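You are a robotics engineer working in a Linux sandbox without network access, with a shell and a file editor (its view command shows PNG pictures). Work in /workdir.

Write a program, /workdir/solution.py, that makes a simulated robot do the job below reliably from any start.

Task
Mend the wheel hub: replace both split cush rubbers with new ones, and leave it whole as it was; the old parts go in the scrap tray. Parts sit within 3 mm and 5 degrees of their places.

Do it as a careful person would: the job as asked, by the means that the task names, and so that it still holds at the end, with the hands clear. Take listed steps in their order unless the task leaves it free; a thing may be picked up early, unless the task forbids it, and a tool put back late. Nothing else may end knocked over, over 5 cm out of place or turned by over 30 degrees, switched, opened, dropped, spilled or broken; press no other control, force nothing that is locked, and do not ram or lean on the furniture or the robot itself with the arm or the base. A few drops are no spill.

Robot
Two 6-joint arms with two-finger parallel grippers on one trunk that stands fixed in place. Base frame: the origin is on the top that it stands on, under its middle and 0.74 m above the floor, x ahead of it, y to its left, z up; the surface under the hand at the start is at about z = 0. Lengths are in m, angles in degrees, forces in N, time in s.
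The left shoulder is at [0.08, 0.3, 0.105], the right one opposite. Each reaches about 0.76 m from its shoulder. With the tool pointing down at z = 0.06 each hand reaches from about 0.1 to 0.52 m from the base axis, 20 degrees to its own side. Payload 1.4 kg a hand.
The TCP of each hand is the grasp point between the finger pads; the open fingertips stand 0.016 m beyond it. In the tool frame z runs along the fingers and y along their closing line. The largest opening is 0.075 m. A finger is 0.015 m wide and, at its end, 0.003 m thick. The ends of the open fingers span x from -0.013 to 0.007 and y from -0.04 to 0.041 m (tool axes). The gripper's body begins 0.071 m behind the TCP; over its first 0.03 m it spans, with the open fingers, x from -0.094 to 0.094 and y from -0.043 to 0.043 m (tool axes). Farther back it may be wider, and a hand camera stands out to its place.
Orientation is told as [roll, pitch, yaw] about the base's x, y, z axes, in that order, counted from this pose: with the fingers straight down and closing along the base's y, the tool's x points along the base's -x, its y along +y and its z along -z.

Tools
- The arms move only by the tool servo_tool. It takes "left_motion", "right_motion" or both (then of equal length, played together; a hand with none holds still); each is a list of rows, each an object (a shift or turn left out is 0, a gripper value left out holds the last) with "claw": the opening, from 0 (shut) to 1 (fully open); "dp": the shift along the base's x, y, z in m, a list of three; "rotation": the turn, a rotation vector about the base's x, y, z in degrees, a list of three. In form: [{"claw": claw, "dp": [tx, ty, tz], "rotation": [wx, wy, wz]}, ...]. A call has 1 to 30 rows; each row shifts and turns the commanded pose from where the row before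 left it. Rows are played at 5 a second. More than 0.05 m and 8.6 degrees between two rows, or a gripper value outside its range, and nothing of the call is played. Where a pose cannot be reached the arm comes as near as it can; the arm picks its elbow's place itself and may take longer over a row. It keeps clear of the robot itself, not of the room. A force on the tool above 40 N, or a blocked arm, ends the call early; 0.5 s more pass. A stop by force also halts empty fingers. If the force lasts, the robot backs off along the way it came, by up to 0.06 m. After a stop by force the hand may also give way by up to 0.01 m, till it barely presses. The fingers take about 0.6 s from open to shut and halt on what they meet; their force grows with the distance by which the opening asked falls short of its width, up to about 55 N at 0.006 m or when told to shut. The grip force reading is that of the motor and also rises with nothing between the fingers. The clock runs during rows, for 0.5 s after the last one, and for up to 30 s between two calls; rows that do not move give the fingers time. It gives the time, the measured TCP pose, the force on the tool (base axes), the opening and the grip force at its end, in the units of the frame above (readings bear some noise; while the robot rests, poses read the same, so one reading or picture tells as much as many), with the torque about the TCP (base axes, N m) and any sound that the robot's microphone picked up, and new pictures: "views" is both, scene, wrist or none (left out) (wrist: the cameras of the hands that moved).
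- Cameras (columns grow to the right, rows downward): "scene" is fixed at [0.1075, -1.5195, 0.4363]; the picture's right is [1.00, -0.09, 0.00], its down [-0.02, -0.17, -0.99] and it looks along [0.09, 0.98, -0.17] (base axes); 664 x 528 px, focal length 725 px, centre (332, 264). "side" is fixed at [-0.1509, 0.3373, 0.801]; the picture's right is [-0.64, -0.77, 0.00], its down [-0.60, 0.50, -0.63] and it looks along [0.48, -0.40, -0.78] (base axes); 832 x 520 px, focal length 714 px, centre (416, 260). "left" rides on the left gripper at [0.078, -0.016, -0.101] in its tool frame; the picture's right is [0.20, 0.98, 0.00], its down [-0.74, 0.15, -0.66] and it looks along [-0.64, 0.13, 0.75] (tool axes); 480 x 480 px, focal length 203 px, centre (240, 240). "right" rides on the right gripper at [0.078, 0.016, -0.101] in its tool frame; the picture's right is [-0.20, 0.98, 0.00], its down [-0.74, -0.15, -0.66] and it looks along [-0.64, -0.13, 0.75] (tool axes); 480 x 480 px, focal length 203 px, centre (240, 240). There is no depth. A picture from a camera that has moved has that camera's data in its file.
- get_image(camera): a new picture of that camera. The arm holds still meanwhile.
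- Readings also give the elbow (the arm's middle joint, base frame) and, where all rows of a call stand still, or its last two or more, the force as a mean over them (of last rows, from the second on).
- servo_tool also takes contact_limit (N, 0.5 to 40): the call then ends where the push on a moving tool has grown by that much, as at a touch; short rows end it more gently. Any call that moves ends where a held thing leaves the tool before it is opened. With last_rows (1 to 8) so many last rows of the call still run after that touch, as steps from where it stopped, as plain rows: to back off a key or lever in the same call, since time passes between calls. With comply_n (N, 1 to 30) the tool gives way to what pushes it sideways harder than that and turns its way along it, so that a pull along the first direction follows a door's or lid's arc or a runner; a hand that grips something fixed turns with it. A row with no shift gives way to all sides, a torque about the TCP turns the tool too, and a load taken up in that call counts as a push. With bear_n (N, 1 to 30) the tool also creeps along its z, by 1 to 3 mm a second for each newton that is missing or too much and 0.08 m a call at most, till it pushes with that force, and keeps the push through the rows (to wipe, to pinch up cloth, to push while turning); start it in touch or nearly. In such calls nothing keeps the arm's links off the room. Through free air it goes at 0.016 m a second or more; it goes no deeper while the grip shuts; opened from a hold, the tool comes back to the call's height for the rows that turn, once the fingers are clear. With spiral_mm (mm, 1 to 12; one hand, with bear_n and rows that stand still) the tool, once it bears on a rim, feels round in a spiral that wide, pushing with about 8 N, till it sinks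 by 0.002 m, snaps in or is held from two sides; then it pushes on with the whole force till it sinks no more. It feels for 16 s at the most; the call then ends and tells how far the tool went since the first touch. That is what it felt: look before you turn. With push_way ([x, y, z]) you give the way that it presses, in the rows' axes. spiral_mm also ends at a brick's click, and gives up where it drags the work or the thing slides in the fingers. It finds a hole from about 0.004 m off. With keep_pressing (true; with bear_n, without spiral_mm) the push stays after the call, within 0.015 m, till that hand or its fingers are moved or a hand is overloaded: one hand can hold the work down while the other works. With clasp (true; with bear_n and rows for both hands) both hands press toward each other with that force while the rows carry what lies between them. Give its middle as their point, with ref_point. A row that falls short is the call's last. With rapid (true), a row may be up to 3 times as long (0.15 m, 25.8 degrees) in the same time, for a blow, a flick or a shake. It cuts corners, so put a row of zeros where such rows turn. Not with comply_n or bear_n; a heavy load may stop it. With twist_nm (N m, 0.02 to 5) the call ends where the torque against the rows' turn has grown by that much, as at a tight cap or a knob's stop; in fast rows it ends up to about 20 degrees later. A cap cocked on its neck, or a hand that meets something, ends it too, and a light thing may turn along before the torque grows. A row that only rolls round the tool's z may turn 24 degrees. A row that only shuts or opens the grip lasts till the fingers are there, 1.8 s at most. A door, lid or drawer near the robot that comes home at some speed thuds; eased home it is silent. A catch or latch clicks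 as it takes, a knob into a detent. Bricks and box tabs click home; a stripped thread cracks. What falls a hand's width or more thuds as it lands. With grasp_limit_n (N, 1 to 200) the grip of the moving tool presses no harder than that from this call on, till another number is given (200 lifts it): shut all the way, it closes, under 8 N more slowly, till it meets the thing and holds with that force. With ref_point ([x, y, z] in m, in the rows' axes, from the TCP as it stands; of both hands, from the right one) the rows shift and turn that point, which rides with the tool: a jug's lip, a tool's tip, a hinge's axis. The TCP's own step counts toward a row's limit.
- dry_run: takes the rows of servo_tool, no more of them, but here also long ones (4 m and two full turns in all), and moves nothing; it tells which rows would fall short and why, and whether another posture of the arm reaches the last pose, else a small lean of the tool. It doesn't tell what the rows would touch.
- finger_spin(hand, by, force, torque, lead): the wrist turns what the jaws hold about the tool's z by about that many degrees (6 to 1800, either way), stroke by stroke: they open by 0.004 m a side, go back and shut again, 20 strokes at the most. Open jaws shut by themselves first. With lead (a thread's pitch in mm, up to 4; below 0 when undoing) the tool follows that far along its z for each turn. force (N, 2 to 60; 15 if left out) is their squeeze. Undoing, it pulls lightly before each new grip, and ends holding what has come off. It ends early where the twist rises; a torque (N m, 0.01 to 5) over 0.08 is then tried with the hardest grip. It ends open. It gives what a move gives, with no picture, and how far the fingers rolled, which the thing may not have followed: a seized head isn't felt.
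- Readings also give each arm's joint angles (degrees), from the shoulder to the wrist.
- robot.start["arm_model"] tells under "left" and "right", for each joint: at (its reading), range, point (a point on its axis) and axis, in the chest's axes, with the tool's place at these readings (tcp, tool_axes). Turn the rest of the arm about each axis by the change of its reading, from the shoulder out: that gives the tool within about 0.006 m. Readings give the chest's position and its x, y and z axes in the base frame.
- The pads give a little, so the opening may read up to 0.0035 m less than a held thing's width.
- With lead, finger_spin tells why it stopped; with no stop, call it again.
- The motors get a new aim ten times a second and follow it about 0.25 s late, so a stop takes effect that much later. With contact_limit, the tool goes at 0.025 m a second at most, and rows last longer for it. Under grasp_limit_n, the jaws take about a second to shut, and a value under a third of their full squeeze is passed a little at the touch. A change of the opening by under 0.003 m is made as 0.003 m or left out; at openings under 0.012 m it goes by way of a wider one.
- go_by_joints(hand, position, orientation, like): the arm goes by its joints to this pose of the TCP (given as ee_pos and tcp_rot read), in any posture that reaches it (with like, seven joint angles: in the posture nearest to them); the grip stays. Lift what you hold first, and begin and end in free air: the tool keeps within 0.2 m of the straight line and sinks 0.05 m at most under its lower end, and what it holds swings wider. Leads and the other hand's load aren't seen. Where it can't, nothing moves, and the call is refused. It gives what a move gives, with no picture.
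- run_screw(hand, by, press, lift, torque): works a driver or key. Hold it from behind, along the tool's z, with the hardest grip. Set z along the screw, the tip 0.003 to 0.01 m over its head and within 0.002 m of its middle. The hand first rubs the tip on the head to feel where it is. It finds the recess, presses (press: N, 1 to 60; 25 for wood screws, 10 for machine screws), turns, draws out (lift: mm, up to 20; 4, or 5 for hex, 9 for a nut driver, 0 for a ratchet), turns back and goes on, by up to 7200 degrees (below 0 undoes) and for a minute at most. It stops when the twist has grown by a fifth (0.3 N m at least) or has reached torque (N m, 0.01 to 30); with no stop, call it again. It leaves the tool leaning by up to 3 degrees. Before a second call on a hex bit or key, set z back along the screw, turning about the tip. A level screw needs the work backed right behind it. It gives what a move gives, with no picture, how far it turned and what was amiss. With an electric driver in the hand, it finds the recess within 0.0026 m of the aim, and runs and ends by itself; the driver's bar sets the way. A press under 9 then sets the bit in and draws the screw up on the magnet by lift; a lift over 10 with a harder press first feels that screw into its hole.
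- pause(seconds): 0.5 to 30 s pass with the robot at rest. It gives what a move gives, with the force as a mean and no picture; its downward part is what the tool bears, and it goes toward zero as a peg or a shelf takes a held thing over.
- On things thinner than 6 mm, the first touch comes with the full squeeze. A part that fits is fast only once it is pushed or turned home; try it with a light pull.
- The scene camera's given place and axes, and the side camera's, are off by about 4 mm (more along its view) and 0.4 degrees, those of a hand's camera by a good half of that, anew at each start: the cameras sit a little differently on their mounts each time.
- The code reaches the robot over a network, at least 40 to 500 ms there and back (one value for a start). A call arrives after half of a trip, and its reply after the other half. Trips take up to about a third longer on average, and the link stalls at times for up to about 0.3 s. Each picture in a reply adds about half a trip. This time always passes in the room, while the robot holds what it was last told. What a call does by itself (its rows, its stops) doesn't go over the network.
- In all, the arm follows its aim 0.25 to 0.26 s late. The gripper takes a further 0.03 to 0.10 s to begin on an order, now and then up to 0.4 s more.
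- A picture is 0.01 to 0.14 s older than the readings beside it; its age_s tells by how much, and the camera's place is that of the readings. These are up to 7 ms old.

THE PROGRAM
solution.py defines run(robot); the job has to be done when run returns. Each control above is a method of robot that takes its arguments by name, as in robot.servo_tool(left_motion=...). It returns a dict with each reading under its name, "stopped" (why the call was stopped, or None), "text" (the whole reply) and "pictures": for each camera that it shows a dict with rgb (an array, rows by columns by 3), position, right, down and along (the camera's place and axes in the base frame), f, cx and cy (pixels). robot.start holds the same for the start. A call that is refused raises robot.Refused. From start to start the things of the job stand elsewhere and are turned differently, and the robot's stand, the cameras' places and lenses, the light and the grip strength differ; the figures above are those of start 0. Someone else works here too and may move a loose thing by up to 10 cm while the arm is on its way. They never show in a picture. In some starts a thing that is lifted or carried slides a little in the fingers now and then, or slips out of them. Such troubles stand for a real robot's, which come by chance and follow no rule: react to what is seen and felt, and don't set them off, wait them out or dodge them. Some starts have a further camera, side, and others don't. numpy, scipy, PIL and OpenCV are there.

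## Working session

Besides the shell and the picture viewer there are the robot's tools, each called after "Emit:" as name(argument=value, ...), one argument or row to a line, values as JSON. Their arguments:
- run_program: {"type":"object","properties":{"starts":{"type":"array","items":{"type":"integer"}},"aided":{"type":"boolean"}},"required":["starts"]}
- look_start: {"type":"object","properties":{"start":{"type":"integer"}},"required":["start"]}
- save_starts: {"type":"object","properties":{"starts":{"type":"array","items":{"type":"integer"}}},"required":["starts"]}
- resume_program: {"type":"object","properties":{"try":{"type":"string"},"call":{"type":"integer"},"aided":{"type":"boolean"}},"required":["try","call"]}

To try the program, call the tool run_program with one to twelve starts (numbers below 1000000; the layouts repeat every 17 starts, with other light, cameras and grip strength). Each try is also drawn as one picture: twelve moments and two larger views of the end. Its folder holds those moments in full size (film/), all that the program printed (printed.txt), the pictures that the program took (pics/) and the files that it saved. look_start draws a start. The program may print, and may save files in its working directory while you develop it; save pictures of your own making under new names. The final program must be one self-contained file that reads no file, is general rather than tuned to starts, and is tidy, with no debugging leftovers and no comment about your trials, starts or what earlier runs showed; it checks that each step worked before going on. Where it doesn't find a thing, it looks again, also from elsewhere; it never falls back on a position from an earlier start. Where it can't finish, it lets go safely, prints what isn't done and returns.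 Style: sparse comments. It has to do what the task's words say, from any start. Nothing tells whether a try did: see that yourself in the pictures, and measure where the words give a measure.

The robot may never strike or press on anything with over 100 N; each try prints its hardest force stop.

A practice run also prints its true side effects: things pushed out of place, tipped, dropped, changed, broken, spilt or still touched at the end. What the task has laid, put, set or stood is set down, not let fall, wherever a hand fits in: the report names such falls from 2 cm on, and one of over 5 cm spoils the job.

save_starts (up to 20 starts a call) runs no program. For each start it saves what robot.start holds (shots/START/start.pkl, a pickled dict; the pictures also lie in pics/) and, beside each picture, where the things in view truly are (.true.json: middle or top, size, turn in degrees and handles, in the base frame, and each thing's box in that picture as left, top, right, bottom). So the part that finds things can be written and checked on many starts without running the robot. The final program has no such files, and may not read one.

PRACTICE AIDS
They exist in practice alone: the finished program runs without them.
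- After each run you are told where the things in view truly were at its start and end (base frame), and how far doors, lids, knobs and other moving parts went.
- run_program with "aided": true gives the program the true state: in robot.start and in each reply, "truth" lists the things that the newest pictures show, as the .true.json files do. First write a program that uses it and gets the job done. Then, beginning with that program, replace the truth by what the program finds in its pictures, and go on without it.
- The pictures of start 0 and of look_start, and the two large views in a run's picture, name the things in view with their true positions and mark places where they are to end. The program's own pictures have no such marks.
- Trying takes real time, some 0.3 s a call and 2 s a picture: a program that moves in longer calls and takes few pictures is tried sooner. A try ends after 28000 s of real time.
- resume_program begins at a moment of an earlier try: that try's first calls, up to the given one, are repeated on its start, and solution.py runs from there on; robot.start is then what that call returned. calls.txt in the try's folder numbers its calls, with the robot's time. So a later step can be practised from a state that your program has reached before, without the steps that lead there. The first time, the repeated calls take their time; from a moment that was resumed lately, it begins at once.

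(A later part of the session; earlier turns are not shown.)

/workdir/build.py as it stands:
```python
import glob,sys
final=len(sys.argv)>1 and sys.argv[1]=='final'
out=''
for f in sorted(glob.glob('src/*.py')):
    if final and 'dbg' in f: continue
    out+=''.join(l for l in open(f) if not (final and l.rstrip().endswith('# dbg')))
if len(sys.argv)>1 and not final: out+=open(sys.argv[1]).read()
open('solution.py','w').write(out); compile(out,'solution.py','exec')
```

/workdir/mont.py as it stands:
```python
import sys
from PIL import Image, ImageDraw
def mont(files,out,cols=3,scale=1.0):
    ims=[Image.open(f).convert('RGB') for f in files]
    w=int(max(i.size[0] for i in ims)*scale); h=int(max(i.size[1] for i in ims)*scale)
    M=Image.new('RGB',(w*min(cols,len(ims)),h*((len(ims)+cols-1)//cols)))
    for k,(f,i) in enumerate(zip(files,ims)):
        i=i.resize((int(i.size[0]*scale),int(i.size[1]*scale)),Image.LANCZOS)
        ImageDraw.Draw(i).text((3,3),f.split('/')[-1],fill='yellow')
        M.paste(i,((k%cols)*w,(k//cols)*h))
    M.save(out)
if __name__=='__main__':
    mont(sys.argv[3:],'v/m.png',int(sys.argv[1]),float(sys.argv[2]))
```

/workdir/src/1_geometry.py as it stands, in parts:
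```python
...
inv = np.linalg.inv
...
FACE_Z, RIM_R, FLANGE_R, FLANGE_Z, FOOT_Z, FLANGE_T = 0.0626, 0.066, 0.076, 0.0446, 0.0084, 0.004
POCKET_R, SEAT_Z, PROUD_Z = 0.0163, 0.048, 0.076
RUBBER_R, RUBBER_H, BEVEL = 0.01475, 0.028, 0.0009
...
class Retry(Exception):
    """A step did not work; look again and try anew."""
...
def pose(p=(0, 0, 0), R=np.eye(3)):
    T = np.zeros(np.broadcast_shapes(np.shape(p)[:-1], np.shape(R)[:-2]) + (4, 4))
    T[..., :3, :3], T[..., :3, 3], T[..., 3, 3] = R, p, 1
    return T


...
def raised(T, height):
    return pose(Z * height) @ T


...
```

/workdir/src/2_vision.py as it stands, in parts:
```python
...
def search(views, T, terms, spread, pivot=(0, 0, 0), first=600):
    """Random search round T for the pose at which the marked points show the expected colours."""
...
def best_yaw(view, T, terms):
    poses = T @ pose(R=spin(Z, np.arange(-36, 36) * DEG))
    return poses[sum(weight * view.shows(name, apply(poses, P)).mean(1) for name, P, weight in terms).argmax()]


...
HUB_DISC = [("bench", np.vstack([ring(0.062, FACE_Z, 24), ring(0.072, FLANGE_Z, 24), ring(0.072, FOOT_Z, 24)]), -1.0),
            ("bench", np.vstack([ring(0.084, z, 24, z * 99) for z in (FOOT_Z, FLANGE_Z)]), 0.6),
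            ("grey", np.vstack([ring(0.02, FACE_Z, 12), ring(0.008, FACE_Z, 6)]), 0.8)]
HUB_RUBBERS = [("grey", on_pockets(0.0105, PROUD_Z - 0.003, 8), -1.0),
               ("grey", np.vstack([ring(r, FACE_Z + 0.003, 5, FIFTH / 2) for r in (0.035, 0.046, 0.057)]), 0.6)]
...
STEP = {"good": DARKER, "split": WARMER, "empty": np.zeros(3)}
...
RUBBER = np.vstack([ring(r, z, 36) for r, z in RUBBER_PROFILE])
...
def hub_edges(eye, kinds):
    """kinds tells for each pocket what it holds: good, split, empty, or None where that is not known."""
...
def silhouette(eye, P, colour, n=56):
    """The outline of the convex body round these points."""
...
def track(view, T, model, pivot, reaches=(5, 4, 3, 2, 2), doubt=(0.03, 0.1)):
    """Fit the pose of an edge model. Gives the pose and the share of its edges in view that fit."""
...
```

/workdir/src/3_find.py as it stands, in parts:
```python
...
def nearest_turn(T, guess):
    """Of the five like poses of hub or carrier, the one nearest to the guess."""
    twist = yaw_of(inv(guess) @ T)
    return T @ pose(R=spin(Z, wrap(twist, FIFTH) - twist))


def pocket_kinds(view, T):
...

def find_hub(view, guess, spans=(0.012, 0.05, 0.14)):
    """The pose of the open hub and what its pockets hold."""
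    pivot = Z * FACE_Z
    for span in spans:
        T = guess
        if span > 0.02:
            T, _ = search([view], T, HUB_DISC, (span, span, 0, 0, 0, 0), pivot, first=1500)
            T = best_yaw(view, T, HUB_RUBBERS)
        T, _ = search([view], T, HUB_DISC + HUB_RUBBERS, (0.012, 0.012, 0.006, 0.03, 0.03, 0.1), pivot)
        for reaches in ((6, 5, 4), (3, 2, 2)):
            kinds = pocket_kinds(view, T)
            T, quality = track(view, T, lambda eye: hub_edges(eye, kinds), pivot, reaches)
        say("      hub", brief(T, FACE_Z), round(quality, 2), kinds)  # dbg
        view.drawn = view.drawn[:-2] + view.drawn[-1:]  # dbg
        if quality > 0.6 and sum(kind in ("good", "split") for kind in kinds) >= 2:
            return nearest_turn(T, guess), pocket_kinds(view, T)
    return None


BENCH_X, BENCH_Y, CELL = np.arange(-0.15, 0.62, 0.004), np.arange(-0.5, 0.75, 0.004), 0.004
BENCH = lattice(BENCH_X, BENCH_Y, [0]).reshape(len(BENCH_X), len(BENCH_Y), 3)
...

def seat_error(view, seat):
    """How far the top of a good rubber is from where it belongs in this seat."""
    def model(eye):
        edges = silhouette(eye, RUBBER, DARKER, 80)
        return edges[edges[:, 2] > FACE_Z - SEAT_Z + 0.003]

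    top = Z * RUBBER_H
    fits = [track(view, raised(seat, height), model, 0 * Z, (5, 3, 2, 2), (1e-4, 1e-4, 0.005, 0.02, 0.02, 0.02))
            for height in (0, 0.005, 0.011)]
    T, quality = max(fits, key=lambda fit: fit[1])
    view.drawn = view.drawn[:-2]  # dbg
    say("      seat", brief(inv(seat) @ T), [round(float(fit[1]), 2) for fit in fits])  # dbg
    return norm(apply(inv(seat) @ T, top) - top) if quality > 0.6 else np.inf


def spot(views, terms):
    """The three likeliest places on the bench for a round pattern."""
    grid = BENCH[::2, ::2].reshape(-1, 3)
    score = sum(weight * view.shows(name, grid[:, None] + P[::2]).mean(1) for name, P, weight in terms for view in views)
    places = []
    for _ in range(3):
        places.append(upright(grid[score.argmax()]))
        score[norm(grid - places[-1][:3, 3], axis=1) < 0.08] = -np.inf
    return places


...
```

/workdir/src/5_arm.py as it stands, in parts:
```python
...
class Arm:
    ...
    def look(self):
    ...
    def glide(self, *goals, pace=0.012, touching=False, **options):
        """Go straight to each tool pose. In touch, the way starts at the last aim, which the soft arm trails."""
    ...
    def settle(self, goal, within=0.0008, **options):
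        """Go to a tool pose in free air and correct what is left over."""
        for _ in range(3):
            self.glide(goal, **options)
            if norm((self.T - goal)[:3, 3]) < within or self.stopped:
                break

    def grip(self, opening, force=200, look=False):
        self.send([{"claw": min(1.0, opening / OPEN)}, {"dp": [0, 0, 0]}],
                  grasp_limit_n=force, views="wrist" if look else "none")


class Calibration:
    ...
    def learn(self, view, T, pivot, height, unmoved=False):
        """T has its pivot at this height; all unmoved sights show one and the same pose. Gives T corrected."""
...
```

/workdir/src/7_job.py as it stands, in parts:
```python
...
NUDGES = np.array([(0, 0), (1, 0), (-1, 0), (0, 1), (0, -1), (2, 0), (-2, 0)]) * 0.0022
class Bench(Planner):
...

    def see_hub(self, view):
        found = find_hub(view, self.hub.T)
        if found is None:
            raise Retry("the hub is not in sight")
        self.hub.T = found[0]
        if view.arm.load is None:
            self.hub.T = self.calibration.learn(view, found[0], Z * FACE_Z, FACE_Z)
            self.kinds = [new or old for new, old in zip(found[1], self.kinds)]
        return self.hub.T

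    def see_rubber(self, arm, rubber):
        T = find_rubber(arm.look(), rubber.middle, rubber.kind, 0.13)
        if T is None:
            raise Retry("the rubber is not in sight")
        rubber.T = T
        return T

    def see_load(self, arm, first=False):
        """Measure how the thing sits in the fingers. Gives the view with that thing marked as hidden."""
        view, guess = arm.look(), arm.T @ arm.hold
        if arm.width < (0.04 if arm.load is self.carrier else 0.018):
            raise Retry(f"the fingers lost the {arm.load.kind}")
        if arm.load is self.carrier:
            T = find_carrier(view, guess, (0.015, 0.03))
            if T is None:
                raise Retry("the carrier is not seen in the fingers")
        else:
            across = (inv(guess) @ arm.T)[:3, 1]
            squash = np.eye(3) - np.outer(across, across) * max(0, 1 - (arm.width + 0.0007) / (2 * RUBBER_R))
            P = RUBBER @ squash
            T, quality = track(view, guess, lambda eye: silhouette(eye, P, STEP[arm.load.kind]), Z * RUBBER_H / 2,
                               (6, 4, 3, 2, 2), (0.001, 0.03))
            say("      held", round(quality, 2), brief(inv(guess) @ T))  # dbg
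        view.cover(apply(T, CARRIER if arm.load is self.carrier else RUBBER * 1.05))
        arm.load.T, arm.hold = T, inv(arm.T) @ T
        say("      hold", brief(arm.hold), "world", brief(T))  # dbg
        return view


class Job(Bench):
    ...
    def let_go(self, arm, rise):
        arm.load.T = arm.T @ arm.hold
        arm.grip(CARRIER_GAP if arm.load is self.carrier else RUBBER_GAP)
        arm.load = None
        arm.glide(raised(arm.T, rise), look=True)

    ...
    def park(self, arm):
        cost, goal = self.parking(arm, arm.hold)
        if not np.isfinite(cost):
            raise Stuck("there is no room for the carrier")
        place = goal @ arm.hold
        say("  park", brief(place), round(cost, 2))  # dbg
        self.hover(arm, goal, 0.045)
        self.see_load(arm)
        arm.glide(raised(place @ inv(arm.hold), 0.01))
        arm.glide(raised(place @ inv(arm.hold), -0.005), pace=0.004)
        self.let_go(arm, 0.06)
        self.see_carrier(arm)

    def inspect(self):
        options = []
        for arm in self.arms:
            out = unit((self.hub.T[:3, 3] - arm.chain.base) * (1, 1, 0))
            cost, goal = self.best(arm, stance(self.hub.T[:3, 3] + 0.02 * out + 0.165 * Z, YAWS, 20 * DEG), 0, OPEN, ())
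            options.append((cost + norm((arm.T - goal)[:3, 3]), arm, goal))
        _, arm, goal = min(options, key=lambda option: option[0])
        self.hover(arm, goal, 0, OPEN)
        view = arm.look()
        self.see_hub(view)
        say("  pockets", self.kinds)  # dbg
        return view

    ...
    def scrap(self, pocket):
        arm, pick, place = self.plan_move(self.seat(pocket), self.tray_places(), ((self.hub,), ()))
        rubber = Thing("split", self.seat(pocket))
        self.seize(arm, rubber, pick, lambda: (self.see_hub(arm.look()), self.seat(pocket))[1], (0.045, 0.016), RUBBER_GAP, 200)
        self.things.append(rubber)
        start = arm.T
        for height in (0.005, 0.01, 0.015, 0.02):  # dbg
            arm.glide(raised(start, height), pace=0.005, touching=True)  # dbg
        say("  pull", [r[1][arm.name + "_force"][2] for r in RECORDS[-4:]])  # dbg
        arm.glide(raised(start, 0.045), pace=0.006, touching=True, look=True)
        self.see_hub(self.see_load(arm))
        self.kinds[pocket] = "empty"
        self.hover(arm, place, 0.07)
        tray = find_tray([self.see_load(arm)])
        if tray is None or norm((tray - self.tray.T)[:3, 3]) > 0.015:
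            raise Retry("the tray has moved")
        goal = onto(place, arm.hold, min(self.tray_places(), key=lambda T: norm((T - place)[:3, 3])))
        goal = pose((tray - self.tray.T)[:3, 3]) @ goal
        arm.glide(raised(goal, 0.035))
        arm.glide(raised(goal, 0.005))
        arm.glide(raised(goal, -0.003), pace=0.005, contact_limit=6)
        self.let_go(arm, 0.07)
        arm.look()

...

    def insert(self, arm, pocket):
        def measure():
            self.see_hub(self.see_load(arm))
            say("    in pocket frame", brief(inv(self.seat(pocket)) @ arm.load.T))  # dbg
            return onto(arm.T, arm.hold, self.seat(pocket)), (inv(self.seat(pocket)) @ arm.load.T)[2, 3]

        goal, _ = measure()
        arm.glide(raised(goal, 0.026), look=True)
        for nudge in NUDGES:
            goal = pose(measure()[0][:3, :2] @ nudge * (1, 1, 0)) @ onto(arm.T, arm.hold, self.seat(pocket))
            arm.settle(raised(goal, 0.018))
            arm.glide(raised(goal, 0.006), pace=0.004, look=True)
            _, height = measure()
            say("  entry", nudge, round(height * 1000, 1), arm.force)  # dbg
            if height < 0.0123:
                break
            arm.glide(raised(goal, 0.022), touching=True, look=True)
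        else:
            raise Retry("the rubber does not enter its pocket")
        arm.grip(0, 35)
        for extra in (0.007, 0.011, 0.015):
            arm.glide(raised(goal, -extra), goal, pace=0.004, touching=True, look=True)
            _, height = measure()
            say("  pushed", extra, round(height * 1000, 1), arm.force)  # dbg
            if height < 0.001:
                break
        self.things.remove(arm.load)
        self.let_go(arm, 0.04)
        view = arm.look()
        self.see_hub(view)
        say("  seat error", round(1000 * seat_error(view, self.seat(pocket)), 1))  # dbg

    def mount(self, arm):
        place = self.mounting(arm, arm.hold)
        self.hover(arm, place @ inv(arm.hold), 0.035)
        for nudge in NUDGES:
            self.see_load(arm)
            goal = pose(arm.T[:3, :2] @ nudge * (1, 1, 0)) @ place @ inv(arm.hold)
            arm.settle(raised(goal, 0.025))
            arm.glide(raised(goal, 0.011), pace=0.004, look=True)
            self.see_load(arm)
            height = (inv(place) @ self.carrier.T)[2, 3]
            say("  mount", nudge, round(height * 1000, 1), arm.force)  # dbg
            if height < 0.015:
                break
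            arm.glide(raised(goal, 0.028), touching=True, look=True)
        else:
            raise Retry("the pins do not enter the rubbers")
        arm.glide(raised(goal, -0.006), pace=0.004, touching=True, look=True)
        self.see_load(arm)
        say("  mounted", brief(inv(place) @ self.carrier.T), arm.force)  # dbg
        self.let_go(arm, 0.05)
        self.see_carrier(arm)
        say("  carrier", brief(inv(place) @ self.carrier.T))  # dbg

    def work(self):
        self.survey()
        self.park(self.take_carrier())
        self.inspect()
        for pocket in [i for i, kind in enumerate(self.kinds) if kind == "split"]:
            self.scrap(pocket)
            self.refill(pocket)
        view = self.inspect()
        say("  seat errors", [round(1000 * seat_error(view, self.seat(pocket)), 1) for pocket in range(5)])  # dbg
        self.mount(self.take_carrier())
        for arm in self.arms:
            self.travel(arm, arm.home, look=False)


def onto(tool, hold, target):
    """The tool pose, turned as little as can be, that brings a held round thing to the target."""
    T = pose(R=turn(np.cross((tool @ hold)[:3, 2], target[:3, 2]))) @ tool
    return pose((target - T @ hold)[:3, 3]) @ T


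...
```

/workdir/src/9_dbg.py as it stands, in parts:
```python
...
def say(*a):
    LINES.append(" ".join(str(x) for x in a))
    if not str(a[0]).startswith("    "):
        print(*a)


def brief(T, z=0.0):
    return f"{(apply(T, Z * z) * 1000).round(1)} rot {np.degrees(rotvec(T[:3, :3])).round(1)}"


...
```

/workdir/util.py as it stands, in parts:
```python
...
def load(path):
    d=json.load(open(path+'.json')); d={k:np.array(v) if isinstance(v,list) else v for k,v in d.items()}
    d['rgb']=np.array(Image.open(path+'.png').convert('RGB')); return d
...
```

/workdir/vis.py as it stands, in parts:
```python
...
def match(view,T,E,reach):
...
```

Emit:
run_program(
  starts=[0],
  aided=true,
)

```text
start 0: the program ran to its end; ended at 173 s after 80 calls; force stops 0; side effects: cush rubber is still touched; picture: runs/011_start0/film.png
truly, at the start (base frame, m): cush rubber middle [0.188, 0.02, 0.014], turned -129.0 degrees; cush rubber middle [0.141, 0.137, 0.014], turned -176.0 degrees; cush rubber middle [0.324, -0.044, 0.062], turned -90.0 degrees; sprocket carrier middle [0.31, 0.0, 0.082], turned -90.0 degrees; axle spacer middle [0.31, 0.0, 0.112], turned -90.0 degrees; split cush rubber middle [0.273, -0.027, 0.062], turned -90.0 degrees; scrap tray top [0.353, 0.178, 0.004], turned -86.0 degrees; cork friction plate middle [0.415, -0.4, 0.016], turned -12.0 degrees; scrap tray middle [0.353, 0.178, 0.015], turned -86.0 degrees; cork friction plate middle [0.255, -0.4, 0.016], turned -64.0 degrees; ribbed board middle [0.415, -0.48, 0.007], turned -90.0 degrees; ribbed board middle [0.255, -0.48, 0.007], turned -90.0 degrees; cork friction plate middle [0.415, -0.56, 0.016], turned -38.0 degrees; wheel hub leaflet middle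 [0.542, 0.013, 0.133], turned -86.0 degrees; cork friction plate middle [0.255, -0.56, 0.016], turned -90.0 degrees; wheel hub middle [0.31, 0.0, 0.033], turned -90.0 degrees
truly, at the end (base frame, m): cush rubber middle [0.356, 0.0, 0.062], turned -90.0 degrees; cush rubber middle [0.324, 0.044, 0.063], turned 93.0 degrees; cush rubber middle [0.273, 0.027, 0.062], turned -90.0 degrees; cush rubber middle [0.272, -0.026, 0.066], turned 163.0 degrees; cush rubber middle [0.324, -0.044, 0.062], turned -90.0 degrees; sprocket carrier middle [0.249, -0.198, 0.026], turned -101.0 degrees; axle spacer middle [0.249, -0.198, 0.056], turned -101.0 degrees; split cush rubber middle [0.351, 0.208, 0.018], turned -98.0 degrees; split cush rubber middle [0.355, 0.147, 0.018], turned 30.0 degrees; scrap tray top [0.353, 0.178, 0.004], turned -86.0 degrees; wheel hub middle [0.31, 0.0, 0.033], turned -90.0 degrees; scrap tray middle [0.353, 0.178, 0.015], turned -86.0 degrees; wheel hub leaflet middle [0.542, 0.013, 0.133], turned -86.0 degrees; cork friction plate middle [0.255, -0.4, 0.016], turned -64.0 degrees; cork friction plate middle [0.415, -0.4, 0.016], turned -12.0 degrees
  take carrier right [2.92, 1.77] [50. 22. 82. 63. 92. 10.]
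  park [ 250. -196.  -56.] rot [-0.   0.  -9.1] 0.66
  pockets ['good', 'split', 'good', 'split', 'good']
  move left 1.3 lean 8 [44. 23. 85. 63. 91.  3.] [ 20.  11. 110.  50.  86. -31.]
  pull [-8.4, -10.7, -12.0, -3.2]
  move left 0.91 lean 0 [ 74.  10. 114.  55.  91. -97.] [38. 21. 89. 69. 91. 87.]
  entry [0. 0.] 9.9 [ 3.5 -1.7  6.6]
  pushed 0.007 2.1 [-2.4  3.8  0.9]
  pushed 0.011 -0.8 [-3.   3.3 -4.7]
  seat error inf
  move left 1.79 lean 8 [58. 28. 77. 65. 91. -3.] [ 25.  15. 106.  57.  99.  84.]
  pull [-10.1, -9.3, -3.9, -1.7]
  move right 0.57 lean 8 [78. 43. 64. 66. 90.  6.] [50. 19. 91. 64. 89. -2.]
  entry [0. 0.] 9.0 [-0.1 -1.7  3.8]
Traceback (most recent call last):
  File "solution.py", line 1241, in run
    Job(robot).work()
    ~~~~~~~~~~~~~~~^^
  File "solution.py", line 1225, in work
    self.refill(pocket)
    ~~~~~~~~~~~^^^^^^^^
  File "solution.py", line 1162, in refill
    self.insert(arm, pocket)
    ~~~~~~~~~~~^^^^^^^^^^^^^
  File "solution.py", line 1186, in insert
    _, height = measure()
                ~~~~~~~^^
  File "solution.py", line 1166, in measure
    self.see_hub(self.see_load(arm))
    ~~~~~~~~~~~~^^^^^^^^^^^^^^^^^^^^
  File "solution.py", line 978, in see_hub
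    raise Retry("the hub is not in sight")
<run_path>.Retry: the hub is not in sight
```

```bash
cd /workdir && cat > lg.py <<'E'
import sys,re
run=sys.argv[1]; a=int(sys.argv[2]); b=int(sys.argv[3]); skip=sys.argv[4:] or ['offsets','route','glide off','spot']
n=-1
for l in open(run+'/log.txt' if '/' in run else __import__('glob').glob(f'runs/{run}*')[0]+'/log.txt'):
    m=re.match(r'    \[(-?\d+)\]',l)
    if m: n=int(m.group(1))
    if a<=n<=b and not any(l.strip().startswith(k) for k in skip): print(re.sub(r' +',' ',l.rstrip()).replace('[ ','[').replace(', ',' ')[:210])
E
python3 lg.py 011 8 20; python3 lg.py 011 36 50
```

```text
 [8] t 25.2 right [0.3098 -0.0094 0.1252] [0.8 -14.6 39.0] F [2.3 2.8 0.9] w 0.06 0.1
 carrier [313.5 0.7 90.9] rot [0.2 -0.1 1. ] 0.85
 [9] t 26.8 right [0.31 -0.0102 0.1112] [0.7 -14.6 39.0] F [1.1 2.2 0.3] w 0.06 0.0
 [10] t 27.8 right [0.3084 -0.0098 0.1097] [0.4 -14.8 39.5] F [2.4 2.0 0.7] w 0.06 0.0
 [11] t 29.0 right [0.3083 -0.0095 0.1097] [0.6 -14.7 39.4] F [-1.7 -2.7 0.3] w 0.0476 54.7
 TRUTH axle sp [0.31 -0.001 0.112] -90.0 0
 [12] t 31.2 right [0.3054 -0.012 0.1413] [0.5 -13.6 39.5] F [-2.5 -2.9 -8.4] w 0.0476 55.5
 TRUTH sprocke [0.307 -0.004 0.113] -90.0 1; axle sp [0.307 -0.003 0.143] -90.0 1
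 [13] t 32.1 right [0.3071 -0.0095 0.1453] [0.3 -14.4 39.3] F [1.3 0.7 -6.0] w 0.0476 54.6
 TRUTH sprocke [0.309 -0.001 0.116] -90.0 1; axle sp [0.309 -0.001 0.146] -90.0 1
 carrier [311.7 0.7 125.5] rot [-0.4 -0. 1. ] 0.83
 hold [25.1 -0.5 106.3] rot [51. -156.2 -7.4] world [311.7 0.1 35.5] rot [-0.4 -0. 1. ]
 park [250. -196. -56.] rot [-0. 0. -9.1] 0.66
 [14] t 36.0 right [0.2429 -0.204 0.1013] [1.2 -15.0 29.0] F [1.5 0.6 -6.2] w 0.0476 55.1
 TRUTH cush ru [0.356 0.0 0.062] -90.0 0; sprocke [0.247 -0.199 0.075] -100.0 1; axle sp [0.247 -0.2 0.105] -100.0 1; split c [0.324 0.044 0.062] -90.0 0
 carrier [248.7 -197.7 82.5] rot [0.4 -0.1 -9. ] 0.89
 hold [24.5 -0.6 106.2] rot [51. -156.4 -7.3] world [248.9 -197.1 -7.5] rot [0.4 -0.1 -9. ]
 [15] t 37.7 right [0.2459 -0.1999 0.0634] [1.1 -14.8 29.2] F [-0.5 -0.7 -5.7] w 0.0476 55.4
 TRUTH sprocke [0.25 -0.195 0.037] -100.0 0; axle sp [0.251 -0.196 0.067] -100.0 0
 [16] t 39.3 right [0.2442 -0.2026 0.0513] [0.7 -15.0 28.8] F [-1.8 -0.2 12.8] w 0.0476 55.5
 TRUTH sprocke [0.249 -0.198 0.026] -101.0 0; axle sp [0.249 -0.198 0.056] -101.0 0
 [17] t 40.3 right [0.2476 -0.2007 0.0499] [0.7 -15.7 28.9] F [0.7 -0.6 2.0] w 0.0596 0.1
 [18] t 42.3 right [0.2488 -0.1998 0.1083] [0.7 -16.2 28.9] F [-0.2 -0.5 -1.3] w 0.0596 0.2
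 carrier [250.7 -196.3 33.2] rot [-0.4 -0. -9.4] 0.89
 [19] t 45.3 right [0.3292 0.0103 0.1667] [0.6 -18.4 51.9] F [3.7 4.1 2.8] w 0.0744 0.1
 hub [314.1 1.7 62. ] rot [0.4 -0.2 1.2] 0.94 ['good' 'split' 'good' 'split' 'good']
 pockets ['good' 'split' 'good' 'split' 'good']
 move left 1.3 lean 8 [44. 23. 85. 63. 91. 3.] [20. 11. 110. 50. 86. -31.]
 [20] t 50.1 right [0.2177 -0.4109 0.2093] [0.5 -23.8 -33.0] F [1.2 0.6 1.3] w 0.0744 0.0
 [36] t 80.9 left [0.1876 0.0114 0.1266] [0.9 0.7 -171.3] F [0.4 -1.6 1.1] w 0.0424 0.1
 rubber [189.2 20.5 12.9] rot [0. 0. 0.] [0.98]
 [37] t 83.0 left [0.1877 0.0152 0.0565] [1.0 0.7 -171.3] F [-0.7 0.1 1.6] w 0.0424 0.1
 rubber [188.7 19.7 13.1] rot [0.1 0.1 0. ] [0.89 0.61 0.62 0.55 0.45 0.36 0.39 0.36 0.25 0.45]
 [38] t 84.8 left [0.187 0.0137 0.0369] [0.6 0.7 -171.8] F [-0.2 -0.8 0.5] w 0.0424 0.1
 [39] t 86.7 left [0.1874 0.0134 0.0364] [0.4 1.0 -171.7] F [0.7 -1.4 -0.2] w 0.0276 10.6
 TRUTH cush ru [0.188 0.021 0.014] -128.0 0
 [40] t 88.7 left [0.1883 0.0123 0.0945] [0.3 1.0 -171.8] F [0.2 0.3 -1.4] w 0.0276 10.3
 TRUTH cush ru [0.188 0.019 0.072] -128.0 0
 held 0.97 [-1.4 0.7 0.5] rot [0.1 0.5 0.1]
 hold [-1.7 -0.4 35. ] rot [179.2 14.9 1.1] world [188.2 19.4 57.6] rot [0.3 0.6 0. ]
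 [41] t 95.5 left [0.2699 0.036 0.1653] [-2.1 -3.7 -4.7] F [2.4 -3.7 2.6] w 0.0276 10.4
 TRUTH cush ru [0.269 0.037 0.146] 38.0 3
 [42] t 98.5 left [0.3233 0.0421 0.1356] [-0.5 -1.0 48.9] F [0.2 -0.6 -1.6] w 0.0276 9.5
 TRUTH cush ru [0.323 0.044 0.116] 92.0 1
 held 0.86 [-0.2 -1.1 0. ] rot [-0.8 0.3 -0.3]
 hold [-2.1 0.6 35. ] rot [178.4 15.3 1.6] world [325.2 47.1 100.1] rot [0.6 2.2 -139.6]
 hub [311.9 1.7 62.2] rot [0.2 0. 0.1] 0.93 ['good' None 'good' 'split' 'good']
 in pocket frame [-0.8 1.8 52.3] rot [0.6 2. -139.6]
 [43] t 100.0 left [0.3248 0.0418 0.1093] [-1.7 -0.1 49.2] F [0.8 -1.6 0.8] w 0.0276 10.2
 TRUTH cush ru [0.324 0.044 0.09] 93.0 1
 held 0.81 [-0.4 -0.1 -0. ] rot [-0.7 0.1 -0.1]
 hold [-2.6 0.6 35. ] rot [177.6 15.4 1.8] world [327.2 46.2 73.7] rot [0.1 1.2 -139.4]
 hub [312.2 1.2 62.1] rot [0.1 0.1 0.1] 0.94 ['good' None 'good' 'split' 'good']
 in pocket frame [0.9 1.3 26.1] rot [0.2 1. -139.5]
 [44] t 101.4 left [0.3237 0.0414 0.101] [-2.1 0.5 48.8] F [2.8 -2.2 0.8] w 0.0276 10.1
 TRUTH cush ru [0.323 0.044 0.082] 92.0 1
 [45] t 102.9 left [0.323 0.0405 0.0922] [-2.9 1.0 49.1] F [3.5 -1.7 6.6] w 0.0276 10.2
 TRUTH cush ru [0.324 0.043 0.074] 93.0 2
 held 0.8 [0.4 0.6 0.3] rot [1.6 -0.3 -0. ]
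 hold [-2.1 0.1 34.7] rot [179.2 15.6 1.1] world [325.6 43.2 56.9] rot [-0. -2.9 -139.5]
 hub [310.6 0.1 61.5] rot [0.1 0. -0.1] 0.93 ['good' None 'empty' 'split' 'good']
 in pocket frame [0.7 -0.6 9.9] rot [-0. -3.1 -139.4]
 entry [0. 0.] 9.9 [3.5 -1.7 6.6]
 [46] t 104.0 left [0.3231 0.0403 0.0921] [-2.7 1.0 49.1] F [0.2 0.7 3.8] w 0.0256 31.3
 TRUTH cush ru [0.324 0.043 0.073] 93.0 2
 [47] t 106.6 left [0.3231 0.0399 0.0844] [-3.0 0.9 49.1] F [-2.4 3.8 0.9] w 0.0256 30.5
 TRUTH cush ru [0.324 0.043 0.066] 93.0 2
 held 0.5 [-0.5 -0. -0.1] rot [0.8 0.8 0.1]
 hold [-2.6 0. 34.7] rot [-178.6 -15.4 -2.2] world [326.2 43. 49. ] rot [1.4 -3.6 -139.3]
 hub [310.4 -0.4 61.6] rot [-0. -0. -0.3] 0.9 ['good' None 'empty' 'split' 'good']
 in pocket frame [1.4 -0.3 2.1] rot [1.4 -3.6 -139. ]
 pushed 0.007 2.1 [-2.4 3.8 0.9]
 [48] t 109.3 left [0.323 0.0396 0.0818] [-3.0 0.5 49.0] F [-3.0 3.3 -4.7] w 0.0256 30.4
 TRUTH cush ru [0.324 0.043 0.063] 93.0 2
 held 0.42 [0. -0.8 0.1] rot [-0.8 -0.2 -0.1]
 hold [-2.7 0.8 34.6] rot [179.2 15.6 2. ] world [325.7 43.5 46.5] rot [1.3 -2.4 -139.6]
 hub [312.1 -1.5 57.2] rot [0.6 -4.4 1.7] 0.46 ['good' None 'good' 'split' 'good']
 hub [310.8 -0.2 62. ] rot [-0.1 0. -0.2] 0.88 ['good' None 'empty' 'split' 'good']
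 in pocket frame [0.5 0. -0.8] rot [1.4 -2.2 -139.3]
 pushed 0.011 -0.8 [-3. 3.3 -4.7]
 [49] t 111.1 left [0.3232 0.0397 0.0816] [-3.0 0.5 49.0] F [-0.6 -0.1 -0.1] w 0.0416 0.0
 TRUTH cush ru [0.324 0.044 0.063] 93.0 2
 [50] t 112.7 left [0.3234 0.0399 0.1227] [-2.7 0.7 49.1] F [0.0 0.0 -1.7] w 0.0416 0.1
 hub [311.2 0.5 62.1] rot [0.2 0. -0.1] 0.9 ['good' 'good' 'good' 'split' 'good']
 seat [-0. -0. -0.3] rot [-0. -0.7 0. ] [0.56 0.58 0.56]
 seat error inf
 move left 1.79 lean 8 [58. 28. 77. 65. 91. -3.] [25. 15. 106. 57. 99. 84.]
```

```bash
cd /workdir && R=runs/011_start0 && ls $R/*.jpg | tail -4 && python3 mont.py 3 0.62 $R/o013_right.jpg $R/o045_left.jpg $R/o048_left.jpg $R/o050_left.jpg $(ls $R/o0[6-8]*.jpg | tail -2)
```

```text
runs/011_start0/o073_right.jpg
runs/011_start0/o074_right.jpg
runs/011_start0/o077_right.jpg
runs/011_start0/o079_right.jpg
```

View /workdir/v/m.png

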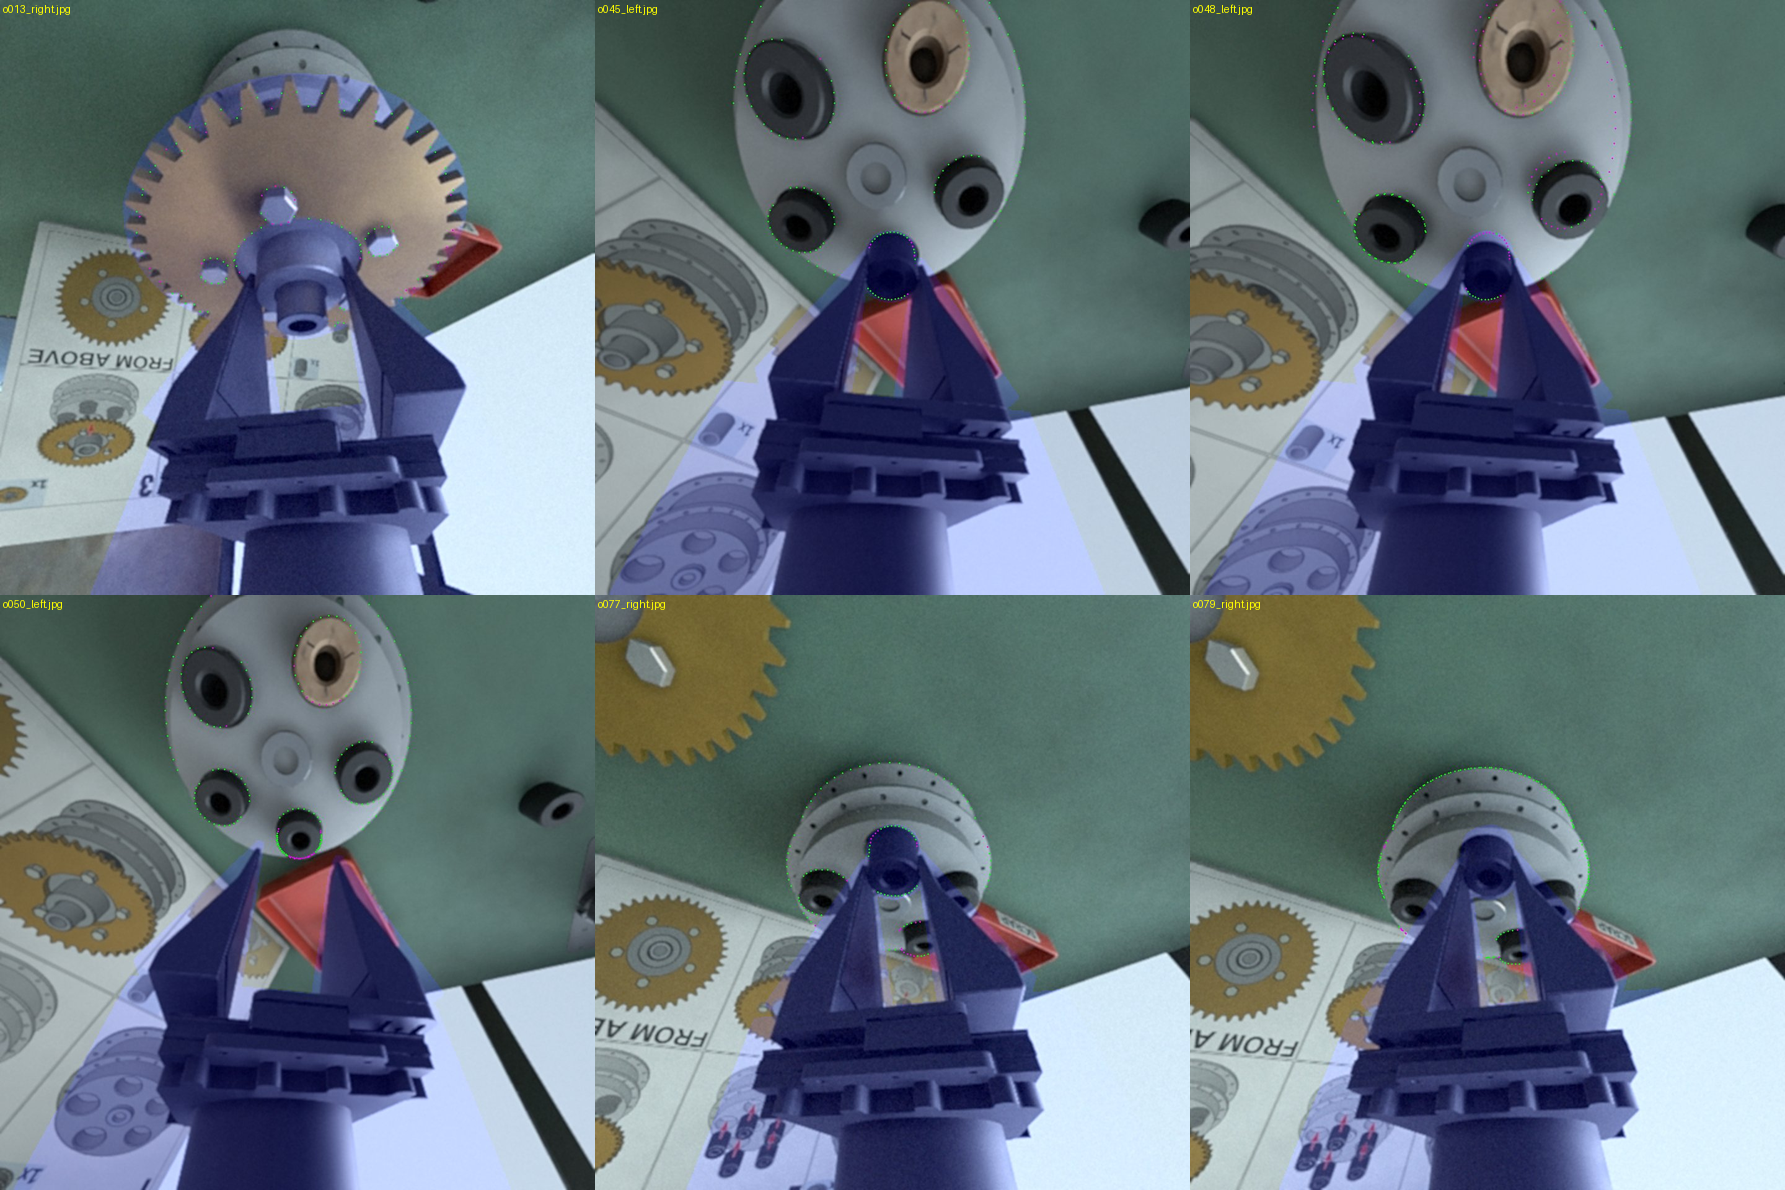

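```bash
cd /workdir && python3 - <<'E'
s=open('src/3_find.py').read()
a=s.index('def find_hub'); b=s.index('BENCH_X, BENCH_Y')
s=s[:a]+'''def track_hub(view, guess, kinds):
    T, quality = track(view, guess, lambda eye: hub_edges(eye, kinds), Z * FACE_Z, (7, 5, 4, 3, 2, 2), (0.01, 0.03))
    say("      hub", brief(T, FACE_Z), round(quality, 2))  # dbg
    return T if quality > 0.75 else None


def find_hub(view, guess, spans=(0.012, 0.05, 0.14)):
    pivot = Z * FACE_Z
    for span in spans:
        T = guess
        if span > 0.02:
            T, _ = search([view], T, HUB_DISC, (span, span, 0, 0, 0, 0), pivot, first=1500)
            T = best_yaw(view, T, HUB_RUBBERS)
        T, _ = search([view], T, HUB_DISC + HUB_RUBBERS, (0.012, 0.012, 0.006, 0.03, 0.03, 0.1), pivot)
        T, _ = track(view, T, lambda eye: hub_edges(eye, pocket_kinds(view, T)), pivot, (6, 5, 4))
        kinds = pocket_kinds(view, T)
        T = track_hub(view, T, kinds)
        if T is not None and sum(kind in ("good", "split") for kind in kinds) >= 2:
            return nearest_turn(T, guess)
    return None


'''+s[b:]
a=s.index('def seat_error'); b=s.index('def spot(')
s=s[:a]+'''def seat_height(view, seat, shape=RUBBER):
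    """How far a good rubber stands out of this seat."""
    def model(eye):
        edges = silhouette(eye, shape, 0 * Z, 80)
        return edges[edges[:, 2] > FACE_Z - SEAT_Z + 0.004]

    fits = [track(view, raised(seat, height), model, 0 * Z, (4, 3, 2, 2), (1e-5, 1e-5, 0.005, 1e-4, 1e-4, 1e-4))
            for height in (0, 0.005, 0.011)]
    T, quality = max(fits, key=lambda fit: fit[1])
    track(view, T, model, 0 * Z, (2,), (1e-5, 1e-5))  # dbg
    view.drawn = view.drawn[:-4] + view.drawn[-1:]  # dbg
    say("      seat", [(round(1000 * float((fit[0] - seat)[2, 3]), 1), round(float(fit[1]), 2)) for fit in fits])  # dbg
    return (T - seat)[2, 3] if quality > 0.5 else np.inf


'''+s[b:]
open('src/3_find.py','w').write(s)

s=open('src/7_job.py').read()
a=s.index('    def see_hub'); b=s.index('    def see_rubber')
s=s[:a]+'''    def see_hub(self, view):
        T = track_hub(view, self.hub.T, self.kinds) if any(self.kinds) else None
        if T is None:
            T = find_hub(view, self.hub.T)
            if T is None:
                raise Retry("the hub is not in sight")
            self.kinds = pocket_kinds(view, T)
        self.hub.T = T if view.arm.load else self.calibration.learn(view, T, Z * FACE_Z, FACE_Z)
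        return self.hub.T

'''+s[b:]
a=s.index('            across = (inv(guess)'); b=s.index('            say("      held"')
s=s[:a]+'''            P = squashed(arm)
            T, quality = track(view, guess, lambda eye: silhouette(eye, P, STEP[arm.load.kind]), Z * RUBBER_H / 2,
                               (6, 4, 3, 2, 2), (0.001, 0.002))
'''+s[b:]
s=s.replace("def see_load(self, arm, first=False):","def see_load(self, arm):")
s=s.replace('''def onto(tool''','''def squashed(arm):
    """The shape of the rubber that the fingers squeeze."""
    across = inv(arm.hold)[:3, 1]
    return RUBBER - np.outer(RUBBER @ across, across) * max(0, 1 - (arm.width + 0.0007) / (2 * RUBBER_R))


def onto(tool''')
s=s.replace('''        self.see_hub(self.see_load(arm))
        self.kinds[pocket] = "empty"
''','''        self.kinds[pocket] = "empty"
        self.see_hub(self.see_load(arm))
''')
s=s.replace('''        self.see_hub(view)
        say("  pockets", self.kinds)  # dbg''','''        self.kinds = pocket_kinds(view, self.see_hub(view))
        say("  pockets", self.kinds)  # dbg''')
a=s.index('    def insert('); b=s.index('    def mount(')
s=s[:a]+'''    def insert(self, arm, pocket):
        def goal_now():
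            self.see_hub(self.see_load(arm))
            say("    in pocket frame", brief(inv(self.seat(pocket)) @ arm.load.T))  # dbg
            return onto(arm.T, arm.hold, self.seat(pocket))

        def height_now():
            view = arm.look()
            self.see_hub(view)
            seat = self.seat(pocket)
            return seat_height(view, pose(seat[:3, 3], (arm.T @ arm.hold)[:3, :3]), squashed(arm))

        arm.glide(raised(goal_now(), 0.026), look=True)
        for nudge in NUDGES:
            self.kinds[pocket] = "empty"
            goal = pose(arm.T[:3, :2] @ nudge * (1, 1, 0)) @ goal_now()
            self.kinds[pocket] = None
            arm.settle(raised(goal, 0.018))
            arm.glide(raised(goal, 0.01), pace=0.004, look=True)
            before = height_now()
            arm.glide(raised(goal, 0.005), pace=0.003, touching=True, look=True)
            height = height_now()
            say("  entry", nudge, round(before * 1000, 1), round(height * 1000, 1), arm.force)  # dbg
            if height < before - 0.0007:
                break
            arm.glide(raised(goal, 0.024), touching=True, look=True)
        else:
            raise Retry("the rubber does not enter its pocket")
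        arm.grip(0, 35)
        for extra in (0.008, 0.011, 0.014):
            arm.glide(raised(goal, -extra), raised(goal, -0.001), pace=0.004, touching=True, look=True)
            height = height_now()
            say("  pushed", extra, round(height * 1000, 1), arm.force)  # dbg
            if height < 0.0006:
                break
        self.things.remove(arm.load)
        self.kinds[pocket] = "good"
        self.let_go(arm, 0.03)
        view = arm.look()
        self.see_hub(view)
        say("  seat error", round(1000 * seat_height(view, self.seat(pocket)), 1))  # dbg

'''+s[b:]
s=s.replace('seat_error(view, self.seat(pocket)), 1) for','seat_height(view, self.seat(pocket)), 1) for')
s=s.replace('arm.glide(raised(place @ inv(arm.hold), -0.005), pace=0.004)','arm.glide(raised(place @ inv(arm.hold), -0.003), pace=0.004)')
s=s.replace('arm.glide(raised(goal, -0.006), pace=0.004, touching=True, look=True)','arm.glide(raised(goal, -0.004), pace=0.004, touching=True, look=True)')
open('src/7_job.py','w').write(s)
E
python3 build.py
```

```text
(no output)
```

Emit:
run_program(
  starts=[0,1],
  aided=true,
)

```text
start 0: the program ran to its end; ended at 222 s after 108 calls; force stops 0; side effects: none; picture: runs/012_start0/film.png
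truly, at the start (base frame, m): cush rubber middle [0.188, 0.02, 0.014], turned -129.0 degrees; cush rubber middle [0.141, 0.137, 0.014], turned -176.0 degrees; cush rubber middle [0.324, -0.044, 0.062], turned -90.0 degrees; sprocket carrier middle [0.31, 0.0, 0.082], turned -90.0 degrees; axle spacer middle [0.31, 0.0, 0.112], turned -90.0 degrees; split cush rubber middle [0.273, -0.027, 0.062], turned -90.0 degrees; scrap tray top [0.353, 0.178, 0.004], turned -86.0 degrees; cork friction plate middle [0.415, -0.4, 0.016], turned -12.0 degrees; scrap tray middle [0.353, 0.178, 0.015], turned -86.0 degrees; cork friction plate middle [0.255, -0.4, 0.016], turned -64.0 degrees; ribbed board middle [0.415, -0.48, 0.007], turned -90.0 degrees; ribbed board middle [0.255, -0.48, 0.007], turned -90.0 degrees; cork friction plate middle [0.415, -0.56, 0.016], turned -38.0 degrees; wheel hub leaflet middle [0.542, 0.013, 0.133], turned -86.0 degrees; cork friction plate middle [0.255, -0.56, 0.016], turned -90.0 degrees; wheel hub middle [0.31, 0.0, 0.033], turned -90.0 degrees
truly, at the end (base frame, m): cush rubber middle [0.325, 0.043, 0.063], turned 93.0 degrees; cush rubber middle [0.273, -0.027, 0.062], turned 162.0 degrees; cush rubber middle [0.324, -0.044, 0.062], turned -90.0 degrees; sprocket carrier middle [0.31, 0.0, 0.083], turned -90.0 degrees; axle spacer middle [0.311, 0.0, 0.113], turned -90.0 degrees; split cush rubber middle [0.347, 0.21, 0.018], turned 172.0 degrees; split cush rubber middle [0.356, 0.146, 0.018], turned 30.0 degrees; scrap tray top [0.353, 0.178, 0.004], turned -86.0 degrees; cork friction plate middle [0.255, -0.4, 0.016], turned -64.0 degrees; ribbed board middle [0.255, -0.48, 0.007], turned -90.0 degrees; cork friction plate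 middle [0.255, -0.56, 0.016], turned -90.0 degrees; cork friction plate middle [0.415, -0.4, 0.016], turned -12.0 degrees; ribbed board middle [0.415, -0.48, 0.007], turned -90.0 degrees; cork friction plate middle [0.415, -0.56, 0.016], turned -38.0 degrees; scrap tray middle [0.353, 0.178, 0.015], turned -86.0 degrees; parts board middle [0.43, -0.75, 0.011], turned -90.0 degrees
  take carrier right [3.03, 1.67] [50. 29. 71. 73. 92. 14.]
  park [ 250. -196.  -56.] rot [-0.   0.  -9.2] 0.64
  pockets ['good', 'split', 'good', 'split', 'good']
  move left 1.31 lean 0 [37. 22. 87. 70. 91. 87.] [ 23.  18. 103.  58.  91. -28.]
  pull [-3.1, -10.7, -11.4, -7.7]
  move left 0.85 lean 0 [ 75.  10. 115.  55.  91. -96.] [38. 21. 89. 69. 91. 87.]
  entry [0. 0.] 11.6 7.0 [ 4.1 -1.2  6.8]
  pushed 0.008 -0.4 [-2.9  4.3 -0.6]
  seat error 1.3
  move left 1.81 lean 8 [58. 28. 78. 65. 91. -2.] [ 25.  15. 106.  57.  99.  84.]
  pull [-8.3, -9.0, -10.6, -1.9]
  move right 0.57 lean 8 [79. 43. 64. 66. 90.  6.] [51. 19. 91. 64. 88. -2.]
  entry [0. 0.] 11.2 8.9 [1.6 0.8 7.3]
  pushed 0.008 4.1 [-2.8 -1.2  0.3]
  pushed 0.011 0.5 [-2.4 -3.7 -1.4]
  seat error 0.5
  pockets ['good', 'good', 'good', 'good', 'good']
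  seat errors [np.float64(-0.2), np.float64(1.2), np.float64(-0.1), np.float64(2.5), np.float64(0.0)]
  take carrier right [1.95, 0.99] [ 27.  -8. 127.  54.  88.  -3.]
  mount [0. 0.] 15.9 [-0.9  0.9  1.8]
  mount [0.0022 0.    ] 17.2 [2.5 1.8 2.9]
  mount [-0.0022  0.    ] 11.2 [ 1.6  3.2 -3.7]
  mounted [-1.2  1.4  1. ] rot [0.2 0.6 0.2] [1.8 1.9 5.7]
  carrier [-1.1  1.8  1.1] rot [0.2 0.6 0.7]

start 1: the program ran to its end; ended at 245 s after 99 calls; force stops 0; side effects: none; picture: runs/012_start1/film.png
truly, at the start (base frame, m): cush rubber middle [0.091, 0.09, 0.014], turned 154.0 degrees; cush rubber middle [0.162, 0.176, 0.014], turned 131.0 degrees; sprocket carrier middle [0.26, 0.0, 0.082], turned -90.0 degrees; axle spacer middle [0.26, 0.0, 0.112], turned -90.0 degrees; scrap tray top [0.251, 0.291, 0.004], turned 160.0 degrees; cork friction plate middle [0.365, -0.4, 0.016], turned -12.0 degrees; cork friction plate middle [0.205, -0.4, 0.016], turned -64.0 degrees; scrap tray middle [0.251, 0.291, 0.015], turned 160.0 degrees; ribbed board middle [0.365, -0.48, 0.007], turned -90.0 degrees; ribbed board middle [0.205, -0.48, 0.007], turned -90.0 degrees; wheel hub leaflet middle [0.495, -0.089, 0.133], turned -95.0 degrees; cork friction plate middle [0.365, -0.56, 0.016], turned -38.0 degrees; cork friction plate middle [0.205, -0.56, 0.016], turned -90.0 degrees; wheel hub middle [0.26, 0.0, 0.033], turned -90.0 degrees
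truly, at the end (base frame, m): cush rubber middle [0.223, -0.028, 0.062], turned -156.0 degrees; cush rubber middle [0.274, 0.044, 0.062], turned 32.0 degrees; sprocket carrier middle [0.26, 0.0, 0.082], turned -162.0 degrees; axle spacer middle [0.26, -0.001, 0.112], turned -162.0 degrees; split cush rubber middle [0.22, 0.3, 0.018], turned 50.0 degrees; split cush rubber middle [0.28, 0.284, 0.018], turned -20.0 degrees; scrap tray top [0.251, 0.291, 0.004], turned 160.0 degrees; cork friction plate middle [0.205, -0.4, 0.016], turned -64.0 degrees; ribbed board middle [0.205, -0.48, 0.007], turned -90.0 degrees; cork friction plate middle [0.365, -0.4, 0.016], turned -12.0 degrees; scrap tray middle [0.251, 0.291, 0.015], turned 160.0 degrees; cork friction plate middle [0.205, -0.56, 0.016], turned -90.0 degrees; ribbed board middle [0.365, -0.48, 0.007], turned -90.0 degrees; cork friction plate middle [0.365, -0.56, 0.016], turned -38.0 degrees; parts board middle [0.38, -0.75, 0.011], turned -90.0 degrees; wheel hub leaflet middle [0.495, -0.089, 0.133], turned -95.0 degrees
  take carrier right [2.04, 1.28] [56. 20. 84. 66. 92. 20.]
  park [ 218. -196.  -56.] rot [  0.   -0.  -31.4] 0.71
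  pockets ['good', 'split', 'good', 'split', 'good']
  move left 0.92 lean 0 [ 56.  17.  94.  68.  90. -63.] [ -3. -11. 134.  56.  90.  17.]
  pull [-9.9, -13.8, -11.0, -12.7]
  move left 0.23 lean 0 [ 43. -13. 136.  56.  89.  24.] [ 57.  17.  93.  68.  89. -63.]
  entry [0. 0.] 11.1 8.0 [-2.5  0.5  3.6]
  pushed 0.008 -0.1 [-0.9 -1.1  2.4]
  seat error 0.5
  move left 1.29 lean 8 [63. 22. 86. 63. 90.  4.] [  4.  -7. 129.  49.  91.  15.]
  pull [-9.0, -11.2, -11.8, -2.9]
  move right 0.23 lean 0 [81. 31. 85. 61. 89. 71.] [60. 18. 92. 67. 89.  0.]
  entry [0. 0.] 9.8 6.9 [1.9 2.1 5.2]
  pushed 0.008 0.2 [-2.1 -4.1  0.6]
  seat error 0.0
  pockets ['good', 'good', 'good', 'good', 'good']
  seat errors [np.float64(0.2), np.float64(0.6), np.float64(0.6), np.float64(-0.1), np.float64(0.8)]
  take carrier right [1.84, 0.5] [ 29. -11. 130.  58.  89.  24.]
  mount [0. 0.] 14.9 [ 0.9  1.9 -1.5]
  mounted [-2.1 -0.5  1.1] rot [ 0.9 -0.   0.1] [4.3 3.2 5.8]
  carrier [-2.5 -0.5  0.8] rot [0.3 0.3 0.1]
```

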